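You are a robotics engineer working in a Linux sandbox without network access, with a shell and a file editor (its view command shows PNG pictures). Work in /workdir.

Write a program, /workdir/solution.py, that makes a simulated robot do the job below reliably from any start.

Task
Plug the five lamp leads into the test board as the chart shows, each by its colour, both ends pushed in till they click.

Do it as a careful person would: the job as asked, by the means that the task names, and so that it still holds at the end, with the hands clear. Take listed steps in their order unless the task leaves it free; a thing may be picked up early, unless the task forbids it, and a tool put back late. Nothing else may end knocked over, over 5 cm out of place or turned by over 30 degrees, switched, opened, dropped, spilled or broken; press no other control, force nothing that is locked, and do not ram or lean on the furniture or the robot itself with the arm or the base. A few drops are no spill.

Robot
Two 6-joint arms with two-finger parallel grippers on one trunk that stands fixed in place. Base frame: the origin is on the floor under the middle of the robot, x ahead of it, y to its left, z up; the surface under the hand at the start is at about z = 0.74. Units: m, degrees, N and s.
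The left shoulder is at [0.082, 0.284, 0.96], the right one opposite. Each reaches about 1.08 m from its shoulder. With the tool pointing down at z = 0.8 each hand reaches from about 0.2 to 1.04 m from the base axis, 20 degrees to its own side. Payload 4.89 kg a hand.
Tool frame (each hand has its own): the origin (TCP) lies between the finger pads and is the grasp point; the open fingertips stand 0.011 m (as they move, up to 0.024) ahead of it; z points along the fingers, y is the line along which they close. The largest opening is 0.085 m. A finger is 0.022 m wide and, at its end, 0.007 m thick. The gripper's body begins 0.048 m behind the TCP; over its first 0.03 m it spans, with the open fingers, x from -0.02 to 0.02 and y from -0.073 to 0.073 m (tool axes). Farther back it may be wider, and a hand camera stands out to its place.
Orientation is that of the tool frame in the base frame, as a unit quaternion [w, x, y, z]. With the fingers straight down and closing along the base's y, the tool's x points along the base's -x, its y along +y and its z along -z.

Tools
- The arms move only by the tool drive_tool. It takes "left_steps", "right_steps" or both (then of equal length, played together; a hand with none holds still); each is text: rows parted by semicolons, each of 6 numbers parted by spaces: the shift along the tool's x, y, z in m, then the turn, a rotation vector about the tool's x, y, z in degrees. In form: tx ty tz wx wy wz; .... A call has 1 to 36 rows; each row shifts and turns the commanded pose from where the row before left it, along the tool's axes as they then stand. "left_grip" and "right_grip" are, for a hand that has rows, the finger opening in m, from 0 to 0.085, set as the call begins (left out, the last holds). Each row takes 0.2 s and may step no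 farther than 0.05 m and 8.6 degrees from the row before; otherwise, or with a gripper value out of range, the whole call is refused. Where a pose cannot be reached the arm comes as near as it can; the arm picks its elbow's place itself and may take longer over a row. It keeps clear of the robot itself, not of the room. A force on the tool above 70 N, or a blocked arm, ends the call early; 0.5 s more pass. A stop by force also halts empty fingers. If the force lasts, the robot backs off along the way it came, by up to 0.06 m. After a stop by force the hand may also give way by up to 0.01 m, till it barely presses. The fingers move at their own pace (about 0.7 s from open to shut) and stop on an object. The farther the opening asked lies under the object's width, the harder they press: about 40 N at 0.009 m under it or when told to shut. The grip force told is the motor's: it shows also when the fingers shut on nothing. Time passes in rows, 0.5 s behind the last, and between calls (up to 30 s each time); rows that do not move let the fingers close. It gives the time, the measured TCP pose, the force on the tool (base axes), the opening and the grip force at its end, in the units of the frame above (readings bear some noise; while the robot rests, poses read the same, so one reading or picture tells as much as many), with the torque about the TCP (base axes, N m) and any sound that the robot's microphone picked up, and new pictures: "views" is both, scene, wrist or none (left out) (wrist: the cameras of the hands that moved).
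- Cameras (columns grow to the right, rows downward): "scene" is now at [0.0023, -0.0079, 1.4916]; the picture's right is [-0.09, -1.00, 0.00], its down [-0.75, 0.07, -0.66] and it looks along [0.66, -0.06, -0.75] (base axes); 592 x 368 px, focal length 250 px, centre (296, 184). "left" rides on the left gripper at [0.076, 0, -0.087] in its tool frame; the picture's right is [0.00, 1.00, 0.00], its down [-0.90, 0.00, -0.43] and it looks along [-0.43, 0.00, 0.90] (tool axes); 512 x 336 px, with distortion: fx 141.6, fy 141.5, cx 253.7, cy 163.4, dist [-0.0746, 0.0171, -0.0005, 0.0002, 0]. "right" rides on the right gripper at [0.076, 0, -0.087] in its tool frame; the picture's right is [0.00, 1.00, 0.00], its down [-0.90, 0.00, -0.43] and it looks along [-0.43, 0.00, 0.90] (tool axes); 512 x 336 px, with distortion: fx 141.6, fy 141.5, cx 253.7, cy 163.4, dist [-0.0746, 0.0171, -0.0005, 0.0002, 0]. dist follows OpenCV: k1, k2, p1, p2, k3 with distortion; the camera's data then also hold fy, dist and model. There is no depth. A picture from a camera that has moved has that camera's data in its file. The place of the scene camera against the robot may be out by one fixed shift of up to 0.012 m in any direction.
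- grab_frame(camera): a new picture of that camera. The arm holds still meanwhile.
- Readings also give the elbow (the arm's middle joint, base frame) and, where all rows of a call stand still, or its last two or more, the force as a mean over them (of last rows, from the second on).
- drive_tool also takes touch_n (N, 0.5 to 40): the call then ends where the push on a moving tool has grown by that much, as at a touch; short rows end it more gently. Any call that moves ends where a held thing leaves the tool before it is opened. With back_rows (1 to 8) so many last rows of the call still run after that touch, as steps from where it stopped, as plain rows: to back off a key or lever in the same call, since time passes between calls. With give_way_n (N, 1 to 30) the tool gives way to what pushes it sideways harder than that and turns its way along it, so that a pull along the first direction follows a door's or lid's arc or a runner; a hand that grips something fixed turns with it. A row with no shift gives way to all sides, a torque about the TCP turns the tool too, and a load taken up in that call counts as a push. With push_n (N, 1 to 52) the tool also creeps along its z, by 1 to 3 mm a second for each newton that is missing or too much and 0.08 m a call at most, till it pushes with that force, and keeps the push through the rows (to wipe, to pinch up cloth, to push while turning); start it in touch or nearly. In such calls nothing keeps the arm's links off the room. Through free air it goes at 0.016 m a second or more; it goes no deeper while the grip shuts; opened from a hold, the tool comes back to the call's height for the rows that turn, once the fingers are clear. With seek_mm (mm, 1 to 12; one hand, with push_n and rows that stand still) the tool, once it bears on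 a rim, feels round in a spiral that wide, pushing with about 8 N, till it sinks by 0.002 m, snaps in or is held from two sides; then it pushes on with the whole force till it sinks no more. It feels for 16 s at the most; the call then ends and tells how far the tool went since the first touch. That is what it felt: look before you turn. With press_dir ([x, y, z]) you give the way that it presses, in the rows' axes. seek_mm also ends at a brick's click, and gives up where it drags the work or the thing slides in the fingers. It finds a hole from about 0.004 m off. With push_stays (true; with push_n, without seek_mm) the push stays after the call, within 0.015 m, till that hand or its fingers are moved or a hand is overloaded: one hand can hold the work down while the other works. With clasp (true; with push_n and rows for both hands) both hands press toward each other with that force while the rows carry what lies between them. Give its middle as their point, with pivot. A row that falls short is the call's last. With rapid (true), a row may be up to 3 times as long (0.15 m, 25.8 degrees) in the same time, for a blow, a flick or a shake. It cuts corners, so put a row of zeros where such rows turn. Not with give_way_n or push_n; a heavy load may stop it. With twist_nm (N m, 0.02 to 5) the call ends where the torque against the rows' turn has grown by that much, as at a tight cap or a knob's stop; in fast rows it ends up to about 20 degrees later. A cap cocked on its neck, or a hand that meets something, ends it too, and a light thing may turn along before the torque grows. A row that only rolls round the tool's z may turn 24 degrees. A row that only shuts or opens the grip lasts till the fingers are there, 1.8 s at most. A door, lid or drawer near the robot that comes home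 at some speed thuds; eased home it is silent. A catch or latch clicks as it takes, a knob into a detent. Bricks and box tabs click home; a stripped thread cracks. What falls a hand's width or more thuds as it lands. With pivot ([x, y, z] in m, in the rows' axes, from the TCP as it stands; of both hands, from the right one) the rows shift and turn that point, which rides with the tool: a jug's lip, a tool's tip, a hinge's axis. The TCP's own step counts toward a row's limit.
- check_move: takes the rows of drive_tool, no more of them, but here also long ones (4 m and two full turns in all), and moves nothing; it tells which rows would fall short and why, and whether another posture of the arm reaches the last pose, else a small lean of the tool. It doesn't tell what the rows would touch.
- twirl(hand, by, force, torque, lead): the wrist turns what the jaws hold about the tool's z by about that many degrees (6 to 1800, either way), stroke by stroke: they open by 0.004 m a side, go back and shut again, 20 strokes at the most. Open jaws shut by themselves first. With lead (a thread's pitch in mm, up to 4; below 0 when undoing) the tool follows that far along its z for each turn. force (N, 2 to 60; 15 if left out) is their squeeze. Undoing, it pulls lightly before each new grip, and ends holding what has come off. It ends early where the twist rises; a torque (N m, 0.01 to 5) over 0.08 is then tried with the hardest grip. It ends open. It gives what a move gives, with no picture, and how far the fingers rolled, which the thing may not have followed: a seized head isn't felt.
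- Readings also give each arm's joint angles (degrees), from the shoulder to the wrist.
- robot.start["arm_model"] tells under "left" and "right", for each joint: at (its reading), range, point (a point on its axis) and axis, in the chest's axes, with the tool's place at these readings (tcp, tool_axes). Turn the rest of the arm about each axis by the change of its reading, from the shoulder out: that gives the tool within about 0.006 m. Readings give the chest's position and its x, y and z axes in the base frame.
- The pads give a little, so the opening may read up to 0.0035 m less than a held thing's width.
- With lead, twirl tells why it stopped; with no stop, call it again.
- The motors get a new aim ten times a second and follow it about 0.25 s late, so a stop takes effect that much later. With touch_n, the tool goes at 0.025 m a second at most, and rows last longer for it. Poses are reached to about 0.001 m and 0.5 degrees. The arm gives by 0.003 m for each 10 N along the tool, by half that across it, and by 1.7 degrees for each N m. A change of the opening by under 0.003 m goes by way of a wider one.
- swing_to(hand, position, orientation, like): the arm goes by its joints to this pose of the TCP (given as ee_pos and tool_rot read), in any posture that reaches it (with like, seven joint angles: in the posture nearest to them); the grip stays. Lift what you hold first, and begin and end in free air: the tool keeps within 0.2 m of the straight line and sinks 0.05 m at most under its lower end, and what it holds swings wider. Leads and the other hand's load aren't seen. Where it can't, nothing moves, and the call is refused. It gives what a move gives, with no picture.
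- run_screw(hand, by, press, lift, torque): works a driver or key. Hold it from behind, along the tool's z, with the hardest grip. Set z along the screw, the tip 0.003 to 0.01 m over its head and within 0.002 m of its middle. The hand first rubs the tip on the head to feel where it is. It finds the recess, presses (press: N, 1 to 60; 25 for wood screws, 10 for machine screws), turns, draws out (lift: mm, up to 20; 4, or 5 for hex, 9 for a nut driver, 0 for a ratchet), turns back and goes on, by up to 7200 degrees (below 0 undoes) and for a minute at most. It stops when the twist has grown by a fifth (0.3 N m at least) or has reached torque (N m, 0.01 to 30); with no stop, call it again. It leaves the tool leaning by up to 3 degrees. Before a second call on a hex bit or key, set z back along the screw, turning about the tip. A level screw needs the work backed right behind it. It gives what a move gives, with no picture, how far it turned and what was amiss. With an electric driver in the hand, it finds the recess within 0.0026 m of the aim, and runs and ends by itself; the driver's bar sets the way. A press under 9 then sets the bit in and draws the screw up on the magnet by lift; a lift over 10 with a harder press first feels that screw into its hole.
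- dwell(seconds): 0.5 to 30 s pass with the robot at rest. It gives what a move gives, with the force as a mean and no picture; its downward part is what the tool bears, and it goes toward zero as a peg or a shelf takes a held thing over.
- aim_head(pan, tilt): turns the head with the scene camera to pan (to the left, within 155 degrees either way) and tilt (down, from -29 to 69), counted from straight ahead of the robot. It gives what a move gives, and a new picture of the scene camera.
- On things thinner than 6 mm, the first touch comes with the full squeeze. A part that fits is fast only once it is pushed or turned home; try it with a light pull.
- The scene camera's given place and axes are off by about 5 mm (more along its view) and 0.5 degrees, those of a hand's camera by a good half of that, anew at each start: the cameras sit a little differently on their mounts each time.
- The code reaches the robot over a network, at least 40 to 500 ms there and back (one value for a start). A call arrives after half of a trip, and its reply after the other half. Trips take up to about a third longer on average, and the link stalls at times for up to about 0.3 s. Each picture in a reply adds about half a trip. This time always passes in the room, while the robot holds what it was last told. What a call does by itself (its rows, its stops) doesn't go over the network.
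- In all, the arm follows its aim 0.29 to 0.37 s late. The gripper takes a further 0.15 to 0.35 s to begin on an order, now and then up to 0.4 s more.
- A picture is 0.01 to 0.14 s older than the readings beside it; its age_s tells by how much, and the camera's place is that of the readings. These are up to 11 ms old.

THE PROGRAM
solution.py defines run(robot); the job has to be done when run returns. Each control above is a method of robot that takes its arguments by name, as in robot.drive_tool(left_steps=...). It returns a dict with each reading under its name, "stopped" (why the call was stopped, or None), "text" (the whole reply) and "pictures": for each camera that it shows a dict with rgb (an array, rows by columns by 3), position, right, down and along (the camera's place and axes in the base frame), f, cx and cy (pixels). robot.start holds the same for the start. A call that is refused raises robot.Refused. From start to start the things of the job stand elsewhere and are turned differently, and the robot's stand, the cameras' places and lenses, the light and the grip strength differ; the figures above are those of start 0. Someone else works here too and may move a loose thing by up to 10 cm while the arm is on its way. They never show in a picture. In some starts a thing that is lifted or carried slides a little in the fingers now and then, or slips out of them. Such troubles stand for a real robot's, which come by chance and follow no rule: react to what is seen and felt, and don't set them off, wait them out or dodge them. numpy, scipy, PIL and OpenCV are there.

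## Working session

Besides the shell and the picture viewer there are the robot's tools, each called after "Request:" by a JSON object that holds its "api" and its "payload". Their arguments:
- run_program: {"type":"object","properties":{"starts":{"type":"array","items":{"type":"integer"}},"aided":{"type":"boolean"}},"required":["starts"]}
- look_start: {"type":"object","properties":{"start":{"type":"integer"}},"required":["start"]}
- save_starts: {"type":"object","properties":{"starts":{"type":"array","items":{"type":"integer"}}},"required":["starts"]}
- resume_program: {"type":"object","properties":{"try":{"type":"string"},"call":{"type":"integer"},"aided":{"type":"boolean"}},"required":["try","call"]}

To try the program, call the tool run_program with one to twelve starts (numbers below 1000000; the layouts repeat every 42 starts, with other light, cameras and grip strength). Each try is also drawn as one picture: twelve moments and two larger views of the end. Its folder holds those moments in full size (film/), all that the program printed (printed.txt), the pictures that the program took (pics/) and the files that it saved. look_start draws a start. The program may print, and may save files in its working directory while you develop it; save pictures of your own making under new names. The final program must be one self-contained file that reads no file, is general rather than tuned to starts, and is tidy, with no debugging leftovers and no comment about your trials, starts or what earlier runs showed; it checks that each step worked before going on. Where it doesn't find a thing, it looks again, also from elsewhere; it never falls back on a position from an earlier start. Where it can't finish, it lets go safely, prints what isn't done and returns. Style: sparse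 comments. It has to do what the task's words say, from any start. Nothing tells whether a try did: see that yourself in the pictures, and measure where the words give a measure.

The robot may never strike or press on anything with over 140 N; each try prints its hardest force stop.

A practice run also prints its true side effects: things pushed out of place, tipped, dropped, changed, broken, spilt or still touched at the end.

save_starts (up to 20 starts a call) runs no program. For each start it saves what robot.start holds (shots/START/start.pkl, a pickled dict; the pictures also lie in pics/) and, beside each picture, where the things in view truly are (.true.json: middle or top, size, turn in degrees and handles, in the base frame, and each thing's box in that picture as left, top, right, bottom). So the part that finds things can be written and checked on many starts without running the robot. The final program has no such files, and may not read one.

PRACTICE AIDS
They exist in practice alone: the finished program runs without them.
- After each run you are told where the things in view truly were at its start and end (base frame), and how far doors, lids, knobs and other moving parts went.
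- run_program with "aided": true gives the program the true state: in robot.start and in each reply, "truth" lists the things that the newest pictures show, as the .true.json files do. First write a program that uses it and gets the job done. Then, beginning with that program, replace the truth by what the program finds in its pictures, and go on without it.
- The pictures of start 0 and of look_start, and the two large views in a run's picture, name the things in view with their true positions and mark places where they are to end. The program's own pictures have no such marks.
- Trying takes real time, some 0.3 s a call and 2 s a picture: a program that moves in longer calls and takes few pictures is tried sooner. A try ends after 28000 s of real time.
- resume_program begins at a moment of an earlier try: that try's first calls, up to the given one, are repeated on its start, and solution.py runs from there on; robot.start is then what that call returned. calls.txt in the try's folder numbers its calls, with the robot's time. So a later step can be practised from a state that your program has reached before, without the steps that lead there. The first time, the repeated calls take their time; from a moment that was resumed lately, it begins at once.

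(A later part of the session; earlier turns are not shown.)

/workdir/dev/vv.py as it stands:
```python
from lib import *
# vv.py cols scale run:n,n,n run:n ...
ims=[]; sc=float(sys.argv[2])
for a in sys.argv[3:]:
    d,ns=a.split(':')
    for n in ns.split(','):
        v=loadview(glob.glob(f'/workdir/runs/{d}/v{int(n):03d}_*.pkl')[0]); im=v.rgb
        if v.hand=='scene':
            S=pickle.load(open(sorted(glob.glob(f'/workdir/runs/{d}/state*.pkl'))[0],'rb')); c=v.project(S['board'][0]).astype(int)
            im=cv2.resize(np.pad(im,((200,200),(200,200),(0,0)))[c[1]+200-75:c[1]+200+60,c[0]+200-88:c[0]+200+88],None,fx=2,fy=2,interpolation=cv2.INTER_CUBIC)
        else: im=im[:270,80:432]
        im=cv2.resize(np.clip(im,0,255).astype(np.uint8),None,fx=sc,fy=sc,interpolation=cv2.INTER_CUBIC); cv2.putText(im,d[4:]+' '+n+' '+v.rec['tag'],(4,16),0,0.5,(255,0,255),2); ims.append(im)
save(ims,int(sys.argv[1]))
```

```bash
cd /workdir/runs; for s in 2 1 12; do echo == $s; cut -c1-200 015_start$s/trace.txt | grep -v -e hover -e ' gap ' ; done
```

```text
== 2
[39 123 296 44] PLAN blue flat at [-0.156 -0.125 -0.033] [164.   1.  -0.] err [-0.  -0.1 -0.6] right roll 0 slant 55 cam 1 c0 lean 180 trail -100.0 SEAT
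[52 164 390 46] in hand ('blue', 'flat') 0.605 [-0.0006 -0.      0.0008] 4.157
[55 177 424 46] push snap [ 0.0005  0.0003 -0.0015] [0.0, -0.7, 1.3] : it sank and bears again, or is held fro
[65 200 479 58] PLAN blue holder at [-0.044 -0.34  -0.029] [-139.    3. -360.] err [-0.1 -1.  -0.2] right roll 0 slant 40 cam 1 c0 lean -60 trail None SEAT
[76 241 574 59] in hand ('blue', 'holder') 0.503 [-0.0002 -0.      0.0009] 3.02
[79 250 598 59] push None [ 0.0018 -0.002   0.0033] [-1.4, 0.3, 3.7] : it sank and bears again, or is held fro
[80 252 604 59] push snap [ 0.0012 -0.0012 -0.0017] [-9.5, 1.2, 31.8] None
[82 256 612 59] snag [ 0.013  -0.0219  0.0309] [0.5, -1.3, 2.7] : the force on the tool changed by as muc
[84 262 623 59] snag [0.   0.   0.02] [0.5, -0.2, -1.8] : the force on the tool changed by as muc
[86 266 634 59] snag [-0.0153  0.0258  0.01  ] [0.6, -0.3, -2.9] : the force on the tool changed by as muc
[94 284 672 68] PLAN black flat at [-0.187  0.375 -0.032] [ 162.    2. -360.] err [-0.7  0.6 -0.9] left roll 0 slant 35 cam 1 c0 lean 180 trail -110.0 SEAT
[109 328 790 69] in hand ('black', 'flat') 0.622 [-0.0001  0.      0.0002] 3.951
[112 336 816 69] push snap [-0.0003 -0.0003 -0.0013] [-0.7, 1.5, 1.1]  it sank and bears again, or is held from
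[120 357 855 76] PLAN black holder at [-0.052 -0.269 -0.022] [-103.   36.   -0.] err [ 0.1 -0.8 -0. ] right roll 0 slant 35 cam 1 c0 lean -60 trail None SEAT
[131 393 949 76] in hand ('black', 'holder') 0.604 [-0.0024  0.     -0.0003] 6.882
[134 401 977 76] push None [ 0.0012 -0.0018  0.0016] [-0.8, 0.6, 2.6] : it sank and bears again, or is held fro
[135 403 985 76] push snap [ 0.0014 -0.0015 -0.0017] [-8.1, 0.8, 35.6] None
[137 407 993 76] snag [ 0.0146 -0.0251  0.0275] [-0.4, 0.3, 0.6] : the force on the tool changed by as muc
[168 483 1149 106] PLAN green flat at [-0.138 -0.011 -0.029] [-104.   18. -357.] err [ 0.6  0.  -0.5] left roll 0 slant 45 cam 1 c0 lean 180 trail 90.0 SEAT
[182 524 1238 107] in hand ('green', 'flat') 0.615 [-0.0003  0.     -0.0009] 2.798
[185 533 1265 107] push snap [ 0.0005  0.0001 -0.0018] [-1.8, -0.5, 1.4]  it sank and bears again, or is held from
[193 555 1304 113] PLAN green holder at [ 0.028  0.216 -0.028] [111.  17.   0.] err [ 0.1 -0.3 -1. ] left roll 0 slant 40 cam 1 c0 lean 60 trail None SEAT
[204 591 1394 114] in hand ('green', 'holder') 0.598 [-0.     -0.     -0.0008] 8.1
[207 598 1414 114] push None [0.0019 0.0028 0.0029] [-0.8, 0.6, 1.9]  it sank and bears again, or is held from
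[208 601 1421 114] push snap [ 0.0017  0.0025 -0.0012] [-9.8, 1.2, 34.8] None
[210 604 1428 114] snag [0.0159 0.0268 0.025 ] [0.4, -0.6, 0.2]  the force on the tool changed by as much
[213 612 1443 114] snag [0.   0.   0.02] [-1.0, -0.2, -1.9]  the force on the tool changed by as much
[215 616 1453 114] snag [-0.0153 -0.0258  0.01  ] [-0.3, 0.6, -2.8]  the force on the tool changed by as much
[223 635 1493 119] PLAN yellow flat at [-0.156  0.232 -0.033] [ 166.    0. -360.] err [ 0.1  0.  -0.5] left roll 0 slant 40 cam 1 c0 lean 180 trail 90.0 SEAT
[236 669 1576 120] in hand ('yellow', 'flat') 0.631 [-0.0005 -0.     -0.0009] 0.564
[239 677 1600 120] push snap [-0.0013 -0.0004 -0.0018] [0.3, 0.8, 1.9]  it sank and bears again, or is held from
[247 696 1635 124] PLAN yellow holder at [ 0.022  0.308 -0.027] [108.   7.   0.] err [-1.3  0.6 -0.3] left roll 0 slant 40 cam 1 c0 lean 60 trail None SEAT
[258 728 1723 125] in hand ('yellow', 'holder') 0.556 [-0.0016  0.      0.0015] 7.93
[261 740 1758 125] push None [0.0019 0.0022 0.0029] [-0.8, 0.4, 1.6]  it sank and bears again, or is held from
[262 742 1765 125] push None [ 0.0021  0.0021 -0.0017] [-8.9, 1.1, 33.1] None
[266 765 1825 125] push None [ 0.0018  0.004  -0.0048] [7.3, -4.5, 6.2] None
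[267 768 1830 125] push None [ 0.0019  0.0042 -0.005 ] [-0.1, -1.6, 33.8] None
[270 771 1842 125] in hand ('yellow', 'holder') 0.579 [-0.0012  0.     -0.0036] 7.796
[273 781 1866 125] push None [0.0007 0.0008 0.0015] [-0.2, -0.7, 1.7]  it sank and bears again, or is held from
[274 783 1871 125] push None [0.0008 0.0011 0.0012] [-9.9, 4.0, 35.2] None
[278 794 1894 125] push None [ 0.0022  0.0037 -0.0045] [0.0, 0.0, 2.2]  it sank and bears again, or is held from
[279 796 1899 125] push None [ 0.0024  0.004  -0.0047] [-6.9, -0.1, 34.0] None
Setback: the yellow holder plug did not click in.
[296 840 2023 131] PLAN yellow holder at [-0.038  0.281 -0.031] [ 134.    1. -360.] err [ 1.  -2.1 -2. ] left roll 0 slant 35 cam 1 c0 lean 60 trail None SEAT
Setback: the yellow holder plug is not where it was.
[304 859 2062 136] PLAN yellow holder at [-0.044  0.288 -0.026] [135.  15.   0.] err [-0.9 -0.7 -0.3] left roll 0 slant 45 cam 1 c0 lean 60 trail None SEAT
[315 892 2130 137] in hand ('yellow', 'holder') 0.633 [-0.0004  0.      0.0005] 2.722
[318 900 2152 137] push snap [ 0.0008  0.0012 -0.001 ] [-1.1, -1.0, 2.9]  it sank and bears again, or is held from
[326 921 2188 141] PLAN red flat at [-0.166 -0.38  -0.033] [171.   1.  -0.] err [-0.2 -0.4 -1.1] right roll 0 slant 35 cam 1 c0 lean 180 trail -110.0 SEAT
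Setback: the right arm was stopped: stopped in row 11 (right hand): the held thing left the tool; the commanded pose is now the measured one.
[341 954 2245 144] PLAN red flat at [-0.138 -0.374 -0.033] [-178.    1.   -0.] err [-0.2 -0.9 -0.8] right roll 0 slant 30 cam 1 c0 lean 180 trail -110.0 SEAT
[354 986 2320 145] in hand ('red', 'flat') 0.618 [-0.0015  0.     -0.0014] 4.123
[357 993 2337 145] push snap [ 0.001   0.0003 -0.0004] [-1.9, 0.7, 0.4] : it sank and bears again, or is held fro
[365 1014 2366 149] PLAN red holder at [-0.084 -0.19  -0.022] [-127.   35. -360.] err [ 0.5 -0.5 -1.3] right roll -15 slant 35 cam -1 c7 lean 150 trail None SEAT
[376 1054 2459 150] in hand ('red', 'holder') 0.534 [ 0.0004 -0.0001 -0.0002] 0.89
[379 1063 2481 150] push snap [-0.0007  0.0007 -0.0028] [-1.2, -0.1, 2.6] : it sank and bears again, or is held fro
[388 1095 2523 153] inspect ('black', 'flat') [0.4113 0.546  0.5762] -1.434
[388 1095 2524 153] inspect ('black', 'holder') [0.4129 0.5519 0.6287] -0.671
[388 1095 2524 153] inspect ('blue', 'flat') [0.1914 0.3508 0.4894] -1.761
[388 1095 2524 153] inspect ('blue', 'holder') [0.2819 0.5065 0.4785] -0.768
[388 1095 2524 153] inspect ('green', 'flat') [0.2919 0.4598 0.2625] 0.392
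[391 1106 2539 154] inspect ('green', 'flat') [0.2609 0.4534 0.2655 0.6218] -0.702
[391 1106 2540 154] inspect ('green', 'holder') [0.4988 0.2551 0.4169 0.6174] 0.89
[391 1106 2540 154] inspect ('red', 'flat') [0.335  0.4959 0.4377 0.3332] -0.764
[391 1106 2540 155] inspect ('red', 'holder') [ 0.3555  0.3896  0.4068 -0.0342] -0.982
[391 1106 2540 155] inspect ('yellow', 'flat') [0.015 0.   ] 0.583
[393 1113 2548 155] inspect ('yellow', 'flat') [0.0158 0.     0.6048] -0.217
[393 1113 2549 156] inspect ('yellow', 'holder') [0.5472 0.5055 0.415  0.6702 0.5363] 1.0
All five leads are plugged in.
real 2554 cpu 156
== 1
[41 137 338 47] PLAN blue flat at [-0.029 -0.225 -0.033] [ 158.    0. -360.] err [-0.2 -0.4 -1.2] right roll 0 slant 45 cam 1 c0 lean -180 trail -90.0 SEAT
[54 175 433 48] in hand ('blue', 'flat') 0.559 [-0.0009 -0.      0.0064] 8.174
[57 189 470 48] push snap [-0.0004  0.0014 -0.001 ] [-3.5, -0.2, 0.7] : it sank and bears again, or is held fro
[65 210 512 56] PLAN blue holder at [-0.019 -0.258 -0.031] [-137.    0. -360.] err [ 1.2  0.  -1.3] right roll 0 slant 45 cam 1 c0 lean -75 trail None SEAT
[76 250 601 57] in hand ('blue', 'holder') 0.63 [-0.      0.     -0.0007] 1.499
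[79 258 624 57] push snap [ 0.0003  0.0002 -0.0005] [-0.3, -0.1, 1.9] : it sank and bears again, or is held fro
[87 280 666 64] PLAN black flat at [-0.176  0.378 -0.033] [171.   0.  -0.] err [ 0.2  0.2 -1.1] left roll 0 slant 35 cam 1 c0 lean -180 trail -110.0 SEAT
[102 326 780 65] in hand ('black', 'flat') 0.644 [-0.0006 -0.     -0.0003] 1.819
[105 334 804 65] push snap [ 0.0006  0.0003 -0.002 ] [-1.3, 0.1, 1.7]  it sank and bears again, or is held from
[113 355 845 73] PLAN black holder at [-0.074 -0.243 -0.027] [-137.   15. -360.] err [ 0.9 -0.9 -0.4] right roll 0 slant 35 cam 1 c0 lean -75 trail None SEAT
[124 395 942 74] in hand ('black', 'holder') 0.573 [-0.0001 -0.      0.0014] 2.187
[127 403 967 74] push snap [-0.0002 -0.0006 -0.0004] [-0.7, 1.4, 0.2] : it sank and bears again, or is held fro
[135 426 1008 80] PLAN green flat at [-0.085  0.298 -0.029] [ 155.    1. -270.] err [ 0.1  0.  -1. ] left roll 270 slant 40 cam 1 c4 lean 90 trail 100.0 SEAT
[149 466 1116 81] in hand ('green', 'flat') 0.639 [ 0.      0.0002 -0.0002] 0.609
[152 474 1138 81] push snap [-0.      0.0013 -0.0011] [-1.2, -1.0, 1.5]  it sank and bears again, or is held from
[160 497 1184 89] PLAN green holder at [ 0.025  0.234 -0.028] [102.   8.  -0.] err [ 0.3 -0.7 -0.8] left roll 0 slant 45 cam 1 c0 lean 75 trail None SEAT
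[171 537 1286 91] in hand ('green', 'holder') 0.632 [-0.0008 -0.      0.    ] 3.523
[174 547 1316 91] push None [0.0003 0.0025 0.0033] [0.5, 0.5, 1.4]  it sank and bears again, or is held from
[175 550 1323 91] push None [ 0.0004  0.0026 -0.0004] [-9.9, 0.9, 33.1] None
[179 561 1350 91] push None [ 0.0009  0.0044 -0.0032] [1.2, -0.1, 1.7]  it sank and bears again, or is held from
[180 564 1356 91] push None [ 0.0009  0.0048 -0.0038] [-9.3, 0.8, 36.5] None
[183 568 1369 91] in hand ('green', 'holder') 0.634 [-0.0006  0.     -0.0034] 0.855
[186 576 1391 91] push snap [0.0004 0.0012 0.0008] [0.2, 0.3, 1.7]  it sank and bears again, or is held from
[194 602 1435 96] PLAN yellow flat at [-0.177  0.142 -0.033] [-153.    0. -360.] err [ 0.2 -0.1 -1.1] left roll 0 slant 55 cam 1 c0 lean -180 trail 100.0 SEAT
[207 638 1526 97] in hand ('yellow', 'flat') 0.679 [-0.0005 -0.     -0.0003] 9.567
[210 650 1560 97] push snap [ 0.0034  0.0001 -0.0003] [-2.1, 0.7, 0.5]  it sank and bears again, or is held from
[218 671 1597 101] PLAN yellow holder at [-0.008  0.314 -0.026] [118.  12.   0.] err [-1.5 -0.4 -0.4] left roll 0 slant 40 cam 1 c0 lean 75 trail None SEAT
[229 705 1680 102] in hand ('yellow', 'holder') 0.601 [-0.0001 -0.     -0.0001] 0.278
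[232 714 1702 102] push snap [ 0.0004  0.0016 -0.0005] [-0.7, -0.4, 1.9]  it sank and bears again, or is held from
[244 747 1762 110] PLAN red holder at [ 0.159 -0.344 -0.03 ] [-35.   0.   0.] err [ 0.5 -0.6  0.3] right roll 0 slant 75 cam 1 c0 lean -160 trail 200.003 MOVE [ 0.13 -0.38 -0.01]
[268 820 1935 115] PLAN red flat at [-0.126 -0.48  -0.033] [-161.    2.   -0.] err [ 0.9 -0.2 -1.2] right roll 0 slant 35 cam 1 c0 lean -180 trail 110.0 SEAT
[283 862 2042 116] in hand ('red', 'flat') 0.613 [-0.0001  0.      0.0009] 1.462
[286 875 2079 116] push snap [-0.0006  0.0006 -0.0014] [-0.7, -0.5, 1.9] : it sank and bears again, or is held fro
[294 897 2115 119] PLAN red holder at [-0.07   0.175 -0.018] [109.  52.   0.] err [ 0.3  0.2 -1. ] left roll 15 slant 35 cam 1 c0 lean 75 trail None SEAT
[305 933 2197 120] in hand ('red', 'holder') 0.493 [-0.0001 -0.     -0.0004] 5.5
[308 942 2218 120] push snap [0.0002 0.0015 0.0001] [-0.1, -1.6, 1.9]  it sank and bears again, or is held from
[319 986 2278 122] inspect ('black', 'flat') [0.3389 0.6007 0.6209] -1.371
[319 986 2278 122] inspect ('black', 'holder') [0.1438 0.5668 0.609 ] -1.096
[319 986 2278 123] inspect ('blue', 'flat') [0.3728 0.5001 0.5988] -1.533
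[319 986 2278 123] inspect ('blue', 'holder') [0.5535 0.5504 0.5315] 1.343
[321 993 2290 123] inspect ('blue', 'holder') [0.5535 0.5504 0.5315] 1.343
[323 996 2298 124] inspect ('blue', 'holder') [0.5585 0.55   0.5119 0.6059] 0.607
[323 996 2298 124] inspect ('green', 'flat') [0.3486 0.5949 0.3506 0.     0.1446] -1.31
[323 996 2298 125] inspect ('green', 'holder') [0.6169 0.3933 0.4687 0.5029] 1.468
[325 1000 2307 125] inspect ('green', 'holder') [0.6169 0.3933 0.4687 0.5029] 1.468
[327 1002 2312 126] inspect ('green', 'holder') [0.6169 0.3933 0.4687 0.5029] 1.468
The green holder plug is not home.
[327 1002 2312 126] inspect ('red', 'flat') [0.3291 0.5643 0.544  0.0364 0.5382 0.4319 0.4292] -1.064
[327 1002 2312 126] inspect ('red', 'holder') [0.6434 0.6193 0.3134 0.4304 0.1897 0.0617 0.0622] 0.776
[327 1002 2312 127] inspect ('yellow', 'flat') [0.0032 0.     0.     0.4291 0.6283 0.6299] 1.728
[330 1017 2336 127] inspect ('yellow', 'flat') [0.0058 0.     0.     0.445  0.606  0.6066 0.5971] 0.082
[330 1017 2336 128] inspect ('yellow', 'holder') [0.6152 0.5594 0.4444 0.5862 0.2347 0.5805 0.5848 0.5108] -0.392
[332 1023 2348 128] PLAN green holder at [0.06  0.    0.012] [-105.   90. -180.] err [ 0.4 -0.1 -1.2] right roll 0 slant 35 cam 1 c2 lean -60 trail None SEAT
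[337 1054 2454 129] push None [-0.0005  0.0012  0.0013] [0.3, -1.8, 7.8] None
[338 1056 2461 129] push None [-0.0004  0.0009  0.001 ] [-6.4, -2.0, 35.4] None
[340 1061 2472 129] snag [ 0.0115 -0.0205  0.0324] [0.3, -0.5, 0.8] : the force on the tool changed by as muc
[351 1107 2541 131] inspect ('black', 'flat') [0.2722 0.6126 0.6175] -1.243
[351 1107 2541 131] inspect ('black', 'holder') [0.2212 0.5625 0.6208] -0.053
[351 1107 2541 131] inspect ('blue', 'flat') [0.36   0.5038 0.6165] -1.273
[351 1107 2541 131] inspect ('blue', 'holder') [0.6104 0.4536 0.5282] 1.333
[353 1114 2551 133] inspect ('blue', 'holder') [0.6104 0.4536 0.5282] 1.333
[355 1117 2556 133] inspect ('blue', 'holder') [0.6257 0.4506 0.5023 0.6105] 0.453
[355 1117 2556 133] inspect ('green', 'flat') [0.3927 0.6022 0.3431 0.4304 0.4145] -0.757
[355 1117 2556 134] inspect ('green', 'holder') [0.6043 0.4319 0.4614 0.6233 0.4239] 0.184
[355 1117 2557 134] inspect ('red', 'flat') [0.3179 0.5863 0.5472 0.4551 0.1699] -1.03
[355 1117 2557 134] inspect ('red', 'holder') [0.5219 0.6361 0.3022 0.3502 0.2641] 0.164
[355 1117 2557 134] inspect ('yellow', 'flat') [0.0023 0.     0.1036 0.4393] 0.182
[355 1117 2557 135] inspect ('yellow', 'holder') [0.6104 0.5642 0.4416 0.6178 0.2542] -0.354
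All five leads are plugged in.
real 2567 cpu 135
== 12
[41 151 334 47] PLAN blue flat at [-0.143 -0.149 -0.032] [ 165.    1. -359.] err [-0.5 -0.2 -1.1] right roll 0 slant 55 cam 1 c10 lean 180 trail -80.0 SEAT
[54 195 434 47] in hand ('blue', 'flat') 0.511 [-0.0027 -0.     -0.0031] 2.719
[57 209 471 47] push snap [ 0.0009  0.0005 -0.0012] [0.1, -1.2, 0.8] : it sank and bears again, or is held fro
[65 232 516 57] PLAN blue holder at [ 0.    -0.329 -0.021] [-100.   27.   -0.] err [ 1.   0.5 -0.5] right roll 0 slant 35 cam 1 c0 lean -75 trail None SEAT
[76 276 611 59] in hand ('blue', 'holder') 0.582 [-0.0011  0.      0.0019] 6.377
[79 286 636 59] push snap [ 0.0004  0.0006 -0.0008] [0.6, 1.3, 1.4] : it sank and bears again, or is held fro
[87 312 688 69] PLAN black flat at [-0.048  0.309 -0.033] [168.   0.  -0.] err [ 0.3 -0.8 -0.7] left roll 0 slant 45 cam 1 c4 lean 180 trail -110.0 SEAT
[102 366 817 72] in hand ('black', 'flat') 0.635 [-0.0001  0.      0.0012] 1.215
[105 375 841 72] push snap [-0.0002  0.0001 -0.0015] [0.1, -0.5, 1.1]  it sank and bears again, or is held from
[113 398 880 78] PLAN black holder at [-0.059 -0.237 -0.029] [-138.   12.   -0.] err [ 0.9 -0.4 -1. ] right roll 0 slant 40 cam 1 c0 lean -75 trail None SEAT
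[124 440 984 79] in hand ('black', 'holder') 0.677 [ 0.0002 -0.      0.0001] 5.879
[127 453 1022 79] push None [ 0.0022 -0.0038  0.003 ] [-0.1, 0.0, 1.2] : it sank and bears again, or is held fro
[128 455 1029 79] push None [ 0.0024 -0.0043  0.0017] [-9.8, -2.8, 34.7] None
[132 480 1103 79] push None [ 0.001  -0.0066 -0.0042] [-11.9, -5.4, 10.5] None
[133 483 1109 79] push None [ 0.001  -0.0068 -0.0048] [-20.4, -7.1, 32.8] None
[136 487 1125 80] in hand ('black', 'holder') 0.611 [-0.0018  0.     -0.0052] 5.333
[139 502 1165 80] push None [-0.0003 -0.0013  0.0035] [0.8, 1.2, 2.4] : it sank and bears again, or is held fro
[140 504 1172 80] push None [-0.0002 -0.0016  0.0032] [-10.0, -2.3, 33.8] None
[144 529 1240 80] push None [ 0.0025 -0.0048 -0.004 ] [-0.5, 0.4, 4.4] : it sank and bears again, or is held fro
[145 531 1246 80] push None [ 0.0025 -0.0051 -0.0043] [-11.3, -2.0, 36.8] None
Setback: the black holder plug did not click in.
[160 583 1381 87] PLAN black holder at [-0.113 -0.25  -0.022] [ -98.   34. -360.] err [ 0.7 -0.9 -0.3] right roll 0 slant 35 cam 1 c0 lean -75 trail None SEAT
[171 624 1485 88] in hand ('black', 'holder') 0.579 [-0.0007  0.      0.001 ] 11.571
[174 638 1528 88] push None [ 0.0012 -0.0037  0.0031] [0.3, 0.2, 0.3] : it sank and bears again, or is held fro
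[175 640 1536 88] push snap [ 0.0015 -0.0036 -0.0006] [-9.2, -1.5, 33.9] None
[177 645 1545 88] snag [ 0.0081 -0.0297  0.0255] [0.3, -0.5, 0.4] : the force on the tool changed by as muc
[185 669 1585 95] PLAN green flat at [-0.124  0.271 -0.033] [173.   1.  -0.] err [ 0.1 -0.  -1.4] left roll 0 slant 35 cam 1 c0 lean 180 trail 100.0 SEAT
[198 710 1681 96] in hand ('green', 'flat') 0.604 [-0.001   0.      0.0015] 0.358
[201 721 1713 96] push snap [ 0.0018 -0.0002 -0.0011] [-0.9, 0.5, 1.3]  it sank and bears again, or is held from
[209 743 1755 103] PLAN green holder at [-0.004  0.244 -0.028] [123.  14.  -0.] err [ 0.7  0.6 -0.4] left roll 0 slant 35 cam 1 c0 lean 75 trail None SEAT
[220 783 1847 104] in hand ('green', 'holder') 0.524 [-0.0001 -0.      0.0021] 2.562
[223 792 1871 104] push snap [ 0.0006  0.0004 -0.0002] [-0.5, 0.4, 1.1]  it sank and bears again, or is held from
[231 818 1912 109] PLAN yellow flat at [-0.091  0.188 -0.033] [ 180.    1. -360.] err [ 0.1  0.  -0.6] left roll 0 slant 105 cam 1 c14 lean -160 trail 379.931 MOVE [-0.1   0.28 -0.  ]
[252 878 2040 116] PLAN yellow flat at [-0.099  0.28  -0.032] [-156.    1.   -0.] err [ 0.8 -0.3 -0.1] left roll 0 slant 35 cam 1 c0 lean 180 trail 110.0 SEAT
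[265 914 2120 117] in hand ('yellow', 'flat') 0.655 [-0.0005  0.      0.0005] 0.43
[268 924 2139 117] push snap [-0.0003 -0.0001 -0.0014] [-0.6, -0.1, 2.2]  it sank and bears again, or is held from
[276 947 2172 121] PLAN yellow holder at [-0.027  0.298 -0.03 ] [127.   1.   0.] err [ 0.1 -0.6 -0.7] left roll 0 slant 35 cam 1 c0 lean 75 trail None SEAT
[287 982 2265 122] in hand ('yellow', 'holder') 0.561 [-0.0005 -0.      0.0001] 1.744
[290 991 2288 122] push snap [0.0007 0.0016 0.0001] [-0.6, 0.0, 2.1]  it sank and bears again, or is held from
[298 1014 2325 125] PLAN red flat at [-0.188 -0.325 -0.033] [177.   0.  -0.] err [ 0.1  0.  -1. ] right roll 0 slant 35 cam 1 c0 lean 180 trail 120.0 SEAT
[313 1061 2427 126] in hand ('red', 'flat') 0.613 [-0.0007  0.      0.0009] 2.334
[316 1070 2447 126] push snap [ 0.0008  0.0001 -0.0017] [1.5, -0.7, 2.9] : it sank and bears again, or is held fro
[324 1092 2480 130] PLAN red holder at [-0.124  0.196 -0.023] [130.  29.   0.] err [ 0.3  0.2 -0.3] left roll 0 slant 35 cam 1 c0 lean 75 trail None SEAT
[335 1133 2555 131] in hand ('red', 'holder') 0.587 [0.0003 0.     0.002 ] 13.146
[338 1149 2592 131] push None [0.0005 0.0053 0.0023] [0.7, -1.2, 1.8]  it sank and bears again, or is held from
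[339 1152 2598 131] push None [0.0009 0.0059 0.0009] [-9.7, 4.5, 34.4] None
[343 1166 2630 131] push None [ 0.0017  0.0092 -0.0056] [-1.1, 0.5, 3.4]  it sank and bears again, or is held from
[344 1169 2635 131] push None [ 0.0018  0.0095 -0.0059] [-10.3, 1.8, 35.2] None
[347 1174 2648 132] in hand ('red', 'holder') 0.565 [-0.0022 -0.     -0.0047] 10.101
[350 1188 2679 132] push None [0.0006 0.0021 0.0032] [-1.0, 0.3, 1.2]  it sank and bears again, or is held from
[351 1190 2684 132] push None [0.0007 0.0024 0.0029] [-10.0, 1.1, 34.7] None
[355 1214 2731 132] push None [-0.0004  0.0075 -0.004 ] [16.5, -5.0, -0.4] None
[356 1217 2735 132] push None [-0.0001  0.0077 -0.0045] [10.2, -3.6, 35.0] None
Setback: the red holder plug did not click in.
[373 1287 2853 136] PLAN red holder at [-0.117 -0.177 -0.02 ] [-149.   42.   -0.] err [-0.3 -0.3 -0.8] right roll 0 slant 35 cam 1 c0 lean 150 trail None SEAT
[385 1340 2951 138] in hand ('red', 'holder') 0.61 [-0.0002  0.      0.0005] 7.766
[388 1355 2985 138] push None [-0.0039  0.0017  0.0015] [0.8, 1.3, 1.4] : it sank and bears again, or is held fro
[389 1358 2991 138] push snap [-0.0023  0.0012 -0.0024] [-3.3, -4.0, 33.5] None
[391 1362 3000 138] snag [-0.0263  0.0149  0.0263] [-0.3, -0.2, 1.2] : the force on the tool changed by as muc
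[401 1400 3036 140] inspect ('black', 'flat') [0.6248 0.5941 0.6061] -1.278
[401 1400 3037 140] inspect ('black', 'holder') [0.6516 0.5578 0.6302] 1.856
[403 1409 3046 141] inspect ('black', 'holder') [0.6516 0.5578 0.6302] 1.856
[405 1414 3053 141] inspect ('black', 'holder') [0.6503 0.5549 0.6342 0.603 ] 1.466
The black holder plug is not home.
[405 1414 3053 142] inspect ('blue', 'flat') [0.5188 0.4936 0.5933 0.5614 0.4039] -0.194
[405 1414 3053 142] inspect ('blue', 'holder') [0.6572 0.5178 0.3845 0.5909] 0.79
[405 1414 3054 142] inspect ('green', 'flat') [0.6262 0.5043 0.     0.4812] -0.486
[405 1414 3054 142] inspect ('green', 'holder') [0.4209 0.3381 0.5142 0.     0.49  ] 1.602
[407 1418 3060 143] inspect ('green', 'holder') [0.4209 0.3381 0.5142 0.     0.49  ] 1.602
[409 1421 3064 143] inspect ('green', 'holder') [0.4209 0.3381 0.5142 0.     0.49  ] 1.602
The green holder plug is not home.
[409 1421 3064 143] inspect ('red', 'flat') [0.5329 0.6031 0.5433 0.0031 0.583  0.4454 0.442 ] -0.936
[409 1421 3065 144] inspect ('red', 'holder') [0.4435 0.6509 0.4878 0.     0.321  0.4205 0.4228] 0.412
[409 1421 3065 144] inspect ('yellow', 'flat') [-0.0114  0.      0.      0.4316  0.3786  0.3819] 0.377
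[413 1438 3084 145] inspect ('yellow', 'flat') [0.0033 0.     0.     0.4091 0.3651 0.3658 0.5564] -0.967
[413 1438 3084 145] inspect ('yellow', 'holder') [0.5152 0.3259 0.5096 0.     0.3499 0.5993 0.603  0.4232] -0.277
[415 1444 3092 146] PLAN green holder at [ 0.06  -0.     0.012] [-105.   90. -180.] err [ 0.3  0.  -1.3] right roll 0 slant 35 cam 1 c2 lean -75 trail None SEAT
[420 1476 3159 146] push None [-0.0001  0.0005  0.0015] [-2.5, -4.2, 9.1] None
[421 1479 3165 146] push None [ 0.0005 -0.0002 -0.0009] [-10.2, -6.6, 33.2] None
[423 1483 3178 146] snag [ 0.006  -0.0227  0.0324] [1.1, -0.7, 0.5] : the force on the tool changed by as muc
[427 1496 3204 147] PLAN black holder at [ 0.06  -0.12   0.012] [ 105.   90. -180.] err [-0.2 -0.3 -2.3] right roll 0 slant 35 cam 1 c2 lean -75 trail None SEAT
[432 1528 3260 147] push None [ 0.0006 -0.0013  0.0002] [5.7, 0.9, 6.9] None
[433 1530 3266 147] push None [ 0.0007 -0.001  -0.0004] [-1.1, 0.4, 34.7] None
[435 1535 3272 147] snag [ 0.0064 -0.0233  0.0318] [-0.9, 0.1, 0.9] : the force on the tool changed by as muc
[446 1580 3323 149] inspect ('black', 'flat') [0.3927 0.5853 0.5967] -0.926
[446 1580 3323 150] inspect ('black', 'holder') [0.4588 0.4749 0.6486] -3.108
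[446 1580 3324 150] inspect ('blue', 'flat') [0.2709 0.4618 0.6184] -0.405
[446 1580 3324 150] inspect ('blue', 'holder') [0.1807 0.3517 0.5444] -0.625
[446 1580 3324 150] inspect ('green', 'flat') [0.3925 0.5759 0.4998] -0.469
[446 1580 3324 150] inspect ('green', 'holder') [0.4335 0.3013 0.4765] 1.059
[446 1580 3324 150] inspect ('red', 'flat') [0.5858 0.539  0.5304] -1.258
[446 1580 3324 150] inspect ('red', 'holder') [0.4471 0.6116 0.5102] -0.911
[446 1580 3324 150] inspect ('yellow', 'flat') [0.     0.0102] -3.425
[449 1593 3334 151] inspect ('yellow', 'flat') [0.     0.     0.5637] -0.709
[449 1593 3334 151] inspect ('yellow', 'holder') [0.5004 0.5178 0.5071 0.4156] -0.288
All five leads are plugged in.
real 3338 cpu 151
```

```bash
cd /workdir/runs; sed -n '121,146p' 015_start12/log.txt | cut -c1-420; cd ../dev; python vv.py 3 1.3 015_start12:124,136,171,335,347,385
```

```text
121 black_holder drive_tool {'touch_n': 6} right rows 5 t 429.7 [0.7761, -0.1173, 0.9791] F [0.7, -0.7, -0.1] gap 0.0192/37.7 J [12.9, 40.9, 0.0, 58.0, 98.9, 89.9, -83.1]  
122 black_holder drive_tool {'touch_n': 6} right rows 4 t 432.9 [0.8218, -0.0979, 0.9797] F [-1.0, -0.2, -0.3] gap 0.0192/37.8 J [13.6, 49.8, 0.0, 42.0, 91.8, 90.0, -90.8]  
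123 black_holder drive_tool {'touch_n': 6} right rows 7 t 439.5 [0.8432, -0.1138, 0.8479] F [-0.1, -0.8, 0.0] gap 0.0192/38.3 J [1.4, 57.7, 0.0, 52.5, 99.6, 51.0, -106.8]  
124 black_holder grab_frame {'camera': 'right'}
125 black_holder drive_tool {'touch_n': 10} right rows 4 t 442.3 [0.8444, -0.115, 0.8339] F [0.4, -0.2, -0.1] gap 0.0192/37.8 J [0.1, 59.8, 0.0, 52.2, 97.8, 45.7, -110.3]  
126 black_holder drive_tool {'touch_n': 10} right rows 4 t 444.2 [0.8444, -0.117, 0.8221] F [-0.5, 0.7, -0.5] gap 0.0192/38.6 J [0.0, 60.6, 0.0, 52.6, 98.7, 45.7, -110.4]  
127 black_holder drive_tool {'press_dir': [0.7178747778773703, -2.1141953697594167e-17, 0.6961722511616764], 'push_n': 20, 'seek_mm': 5} right rows 2 t 452.9 [0.8464, -0.1206, 0.8093] F [-0.1, 0.0, 1.2] gap 0.0192/38.1 J [-0.9, 63.4, 0.0, 49.5, 93.7, 42.8, -114.0] stopped in row 2 (right hand): it sank and bears again, or is held from two sides; the commanded pose is now the measured one 
128 black_holder drive_tool {'press_dir': [0.7178747778773703, -2.1141953697594167e-17, 0.6961722511616764], 'push_n': 35} right rows 8 t 455.4 [0.8466, -0.1211, 0.808] F [-9.8, -2.8, 34.7] gap 0.0192/38.2 J [-1.2, 64.2, 0.0, 48.6, 92.2, 41.7, -115.3]  
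129 black_holder drive_tool {'right_grip': 0.027} right rows 3 t 458.7 [0.8465, -0.1209, 0.8082] F [-0.3, 0.4, 0.1] gap 0.0274/0.2 J [-1.1, 63.8, 0.0, 49.2, 92.8, 41.8, -115.1]  
130 black_holder drive_tool {'touch_n': 10} right rows 6 t 460.1 [0.8471, -0.1193, 0.8039] F [-0.4, 0.5, 0.7] gap 0.0269/0.2 J [-0.8, 63.7, 0.0, 49.7, 94.8, 42.8, -114.0] stopped in row 3 (right hand): the force on the tool changed by as much as was asked; the commanded pose now lies on the row's line, as far along as the tool got 
131 black_holder drive_tool {'right_grip': 0.0} right rows 5 t 462.7 [0.8464, -0.1199, 0.8044] F [-3.3, -1.3, 1.9] gap 0.0199/38.1 J [-0.8, 63.7, 0.0, 49.7, 94.5, 42.9, -113.9]  
132 black_holder drive_tool {'press_dir': [0.7654187643386756, -0.009338765778793945, 0.643464764110657], 'push_n': 20, 'seek_mm': 3} right rows 2 t 480.4 [0.8448, -0.1221, 0.8037] F [-11.9, -5.4, 10.5] gap 0.0192/37.7 J [-1.7, 62.6, 0.0, 54.2, 99.0, 39.1, -111.4]  
133 black_holder drive_tool {'press_dir': [0.7654187643386756, -0.009338765778793945, 0.643464764110657], 'push_n': 35} right rows 8 t 482.9 [0.8448, -0.1223, 0.8031] F [-20.4, -7.1, 32.8] gap 0.0192/38.1 J [-1.9, 62.9, 0.0, 54.1, 98.7, 38.4, -112.3]  
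134 black_holder drive_tool {} right rows 9 t 485.7 [0.846, -0.1117, 0.834] F [-0.3, -0.7, -1.1] gap 0.0192/37.5 J [1.9, 58.8, 0.0, 52.3, 101.4, 52.1, -105.6]  
135 black_holder drive_tool {} right rows 3 t 487.3 [0.8451, -0.116, 0.8485] F [0.2, -0.1, -1.1] gap 0.0192/37.4 J [1.3, 57.9, 0.0, 52.0, 99.2, 51.2, -107.1]  
136 black_holder grab_frame {'camera': 'right'}
137 black_holder drive_tool {'touch_n': 10} right rows 4 t 490.5 [0.8457, -0.1188, 0.8267] F [0.8, -0.6, 0.1] gap 0.0192/37.7 J [0.0, 60.4, 0.0, 51.9, 98.0, 46.3, -110.5]  
138 black_holder drive_tool {'touch_n': 10} right rows 4 t 492.3 [0.8435, -0.1185, 0.8161] F [-0.2, 0.3, -0.8] gap 0.0192/37.6 J [0.0, 60.8, 0.0, 52.8, 99.3, 46.3, -110.5]  
139 black_holder drive_tool {'press_dir': [0.7112019977876363, -1.982651325808323e-18, 0.7029877085290149], 'push_n': 20, 'seek_mm': 9} right rows 2 t 501.9 [0.8442, -0.1195, 0.8045] F [0.8, 1.2, 2.4] gap 0.0192/38.2 J [-0.5, 61.7, 0.0, 53.7, 100.5, 44.2, -110.7] stopped in row 2 (right hand): it sank and bears again, or is held from two sides; the commanded pose is now the measured one 
140 black_holder drive_tool {'press_dir': [0.7112019977876363, -1.982651325808323e-18, 0.7029877085290149], 'push_n': 35} right rows 8 t 504.5 [0.8443, -0.1198, 0.8042] F [-10.0, -2.3, 33.8] gap 0.0192/37.5 J [-0.7, 62.1, 0.0, 53.3, 99.9, 43.5, -111.1]  
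141 black_holder drive_tool {'right_grip': 0.027} right rows 3 t 507.3 [0.8444, -0.1198, 0.8043] F [0.3, 0.0, -0.2] gap 0.0269/0.0 J [-0.6, 62.0, 0.0, 53.3, 99.7, 43.6, -111.1]  
142 black_holder drive_tool {'touch_n': 10} right rows 7 t 508.6 [0.8446, -0.1192, 0.8042] F [-0.2, -0.4, 0.9] gap 0.0269/0.0 J [-0.5, 62.1, 0.0, 53.0, 99.7, 44.0, -110.8] stopped in row 2 (right hand): the force on the tool changed by as much as was asked; the commanded pose now lies on the row's line, as far along as the tool got 
143 black_holder drive_tool {'right_grip': 0.0} right rows 5 t 511.1 [0.8452, -0.1194, 0.8046] F [0.5, -0.8, 1.4] gap 0.0191/38.0 J [-0.6, 62.0, 0.0, 53.2, 99.8, 44.0, -110.8]  
144 black_holder drive_tool {'press_dir': [0.7418543461800485, -0.002097721874044778, 0.6705577742571568], 'push_n': 20, 'seek_mm': 3} right rows 2 t 528.7 [0.8463, -0.1203, 0.8039] F [-0.5, 0.4, 4.4] gap 0.0191/37.8 J [-0.9, 64.7, 0.0, 47.7, 91.5, 42.6, -116.9] stopped in row 2 (right hand): it sank and bears again, or is held from two sides; the commanded pose is now the measured one 
145 black_holder drive_tool {'press_dir': [0.7418543461800485, -0.002097721874044778, 0.6705577742571568], 'push_n': 35} right rows 8 t 531.3 [0.8463, -0.1206, 0.8036] F [-11.3, -2.0, 36.8] gap 0.0191/37.3 J [-1.1, 65.1, 0.0, 47.3, 90.8, 42.0, -117.7]  
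146 black_holder drive_tool {} right rows 9 t 534.1 [0.8444, -0.1138, 0.8323] F [-0.1, -0.4, -0.4] gap 0.0191/37.7 J [1.7, 59.0, 0.0, 51.9, 100.3, 52.2, -106.6]  
```

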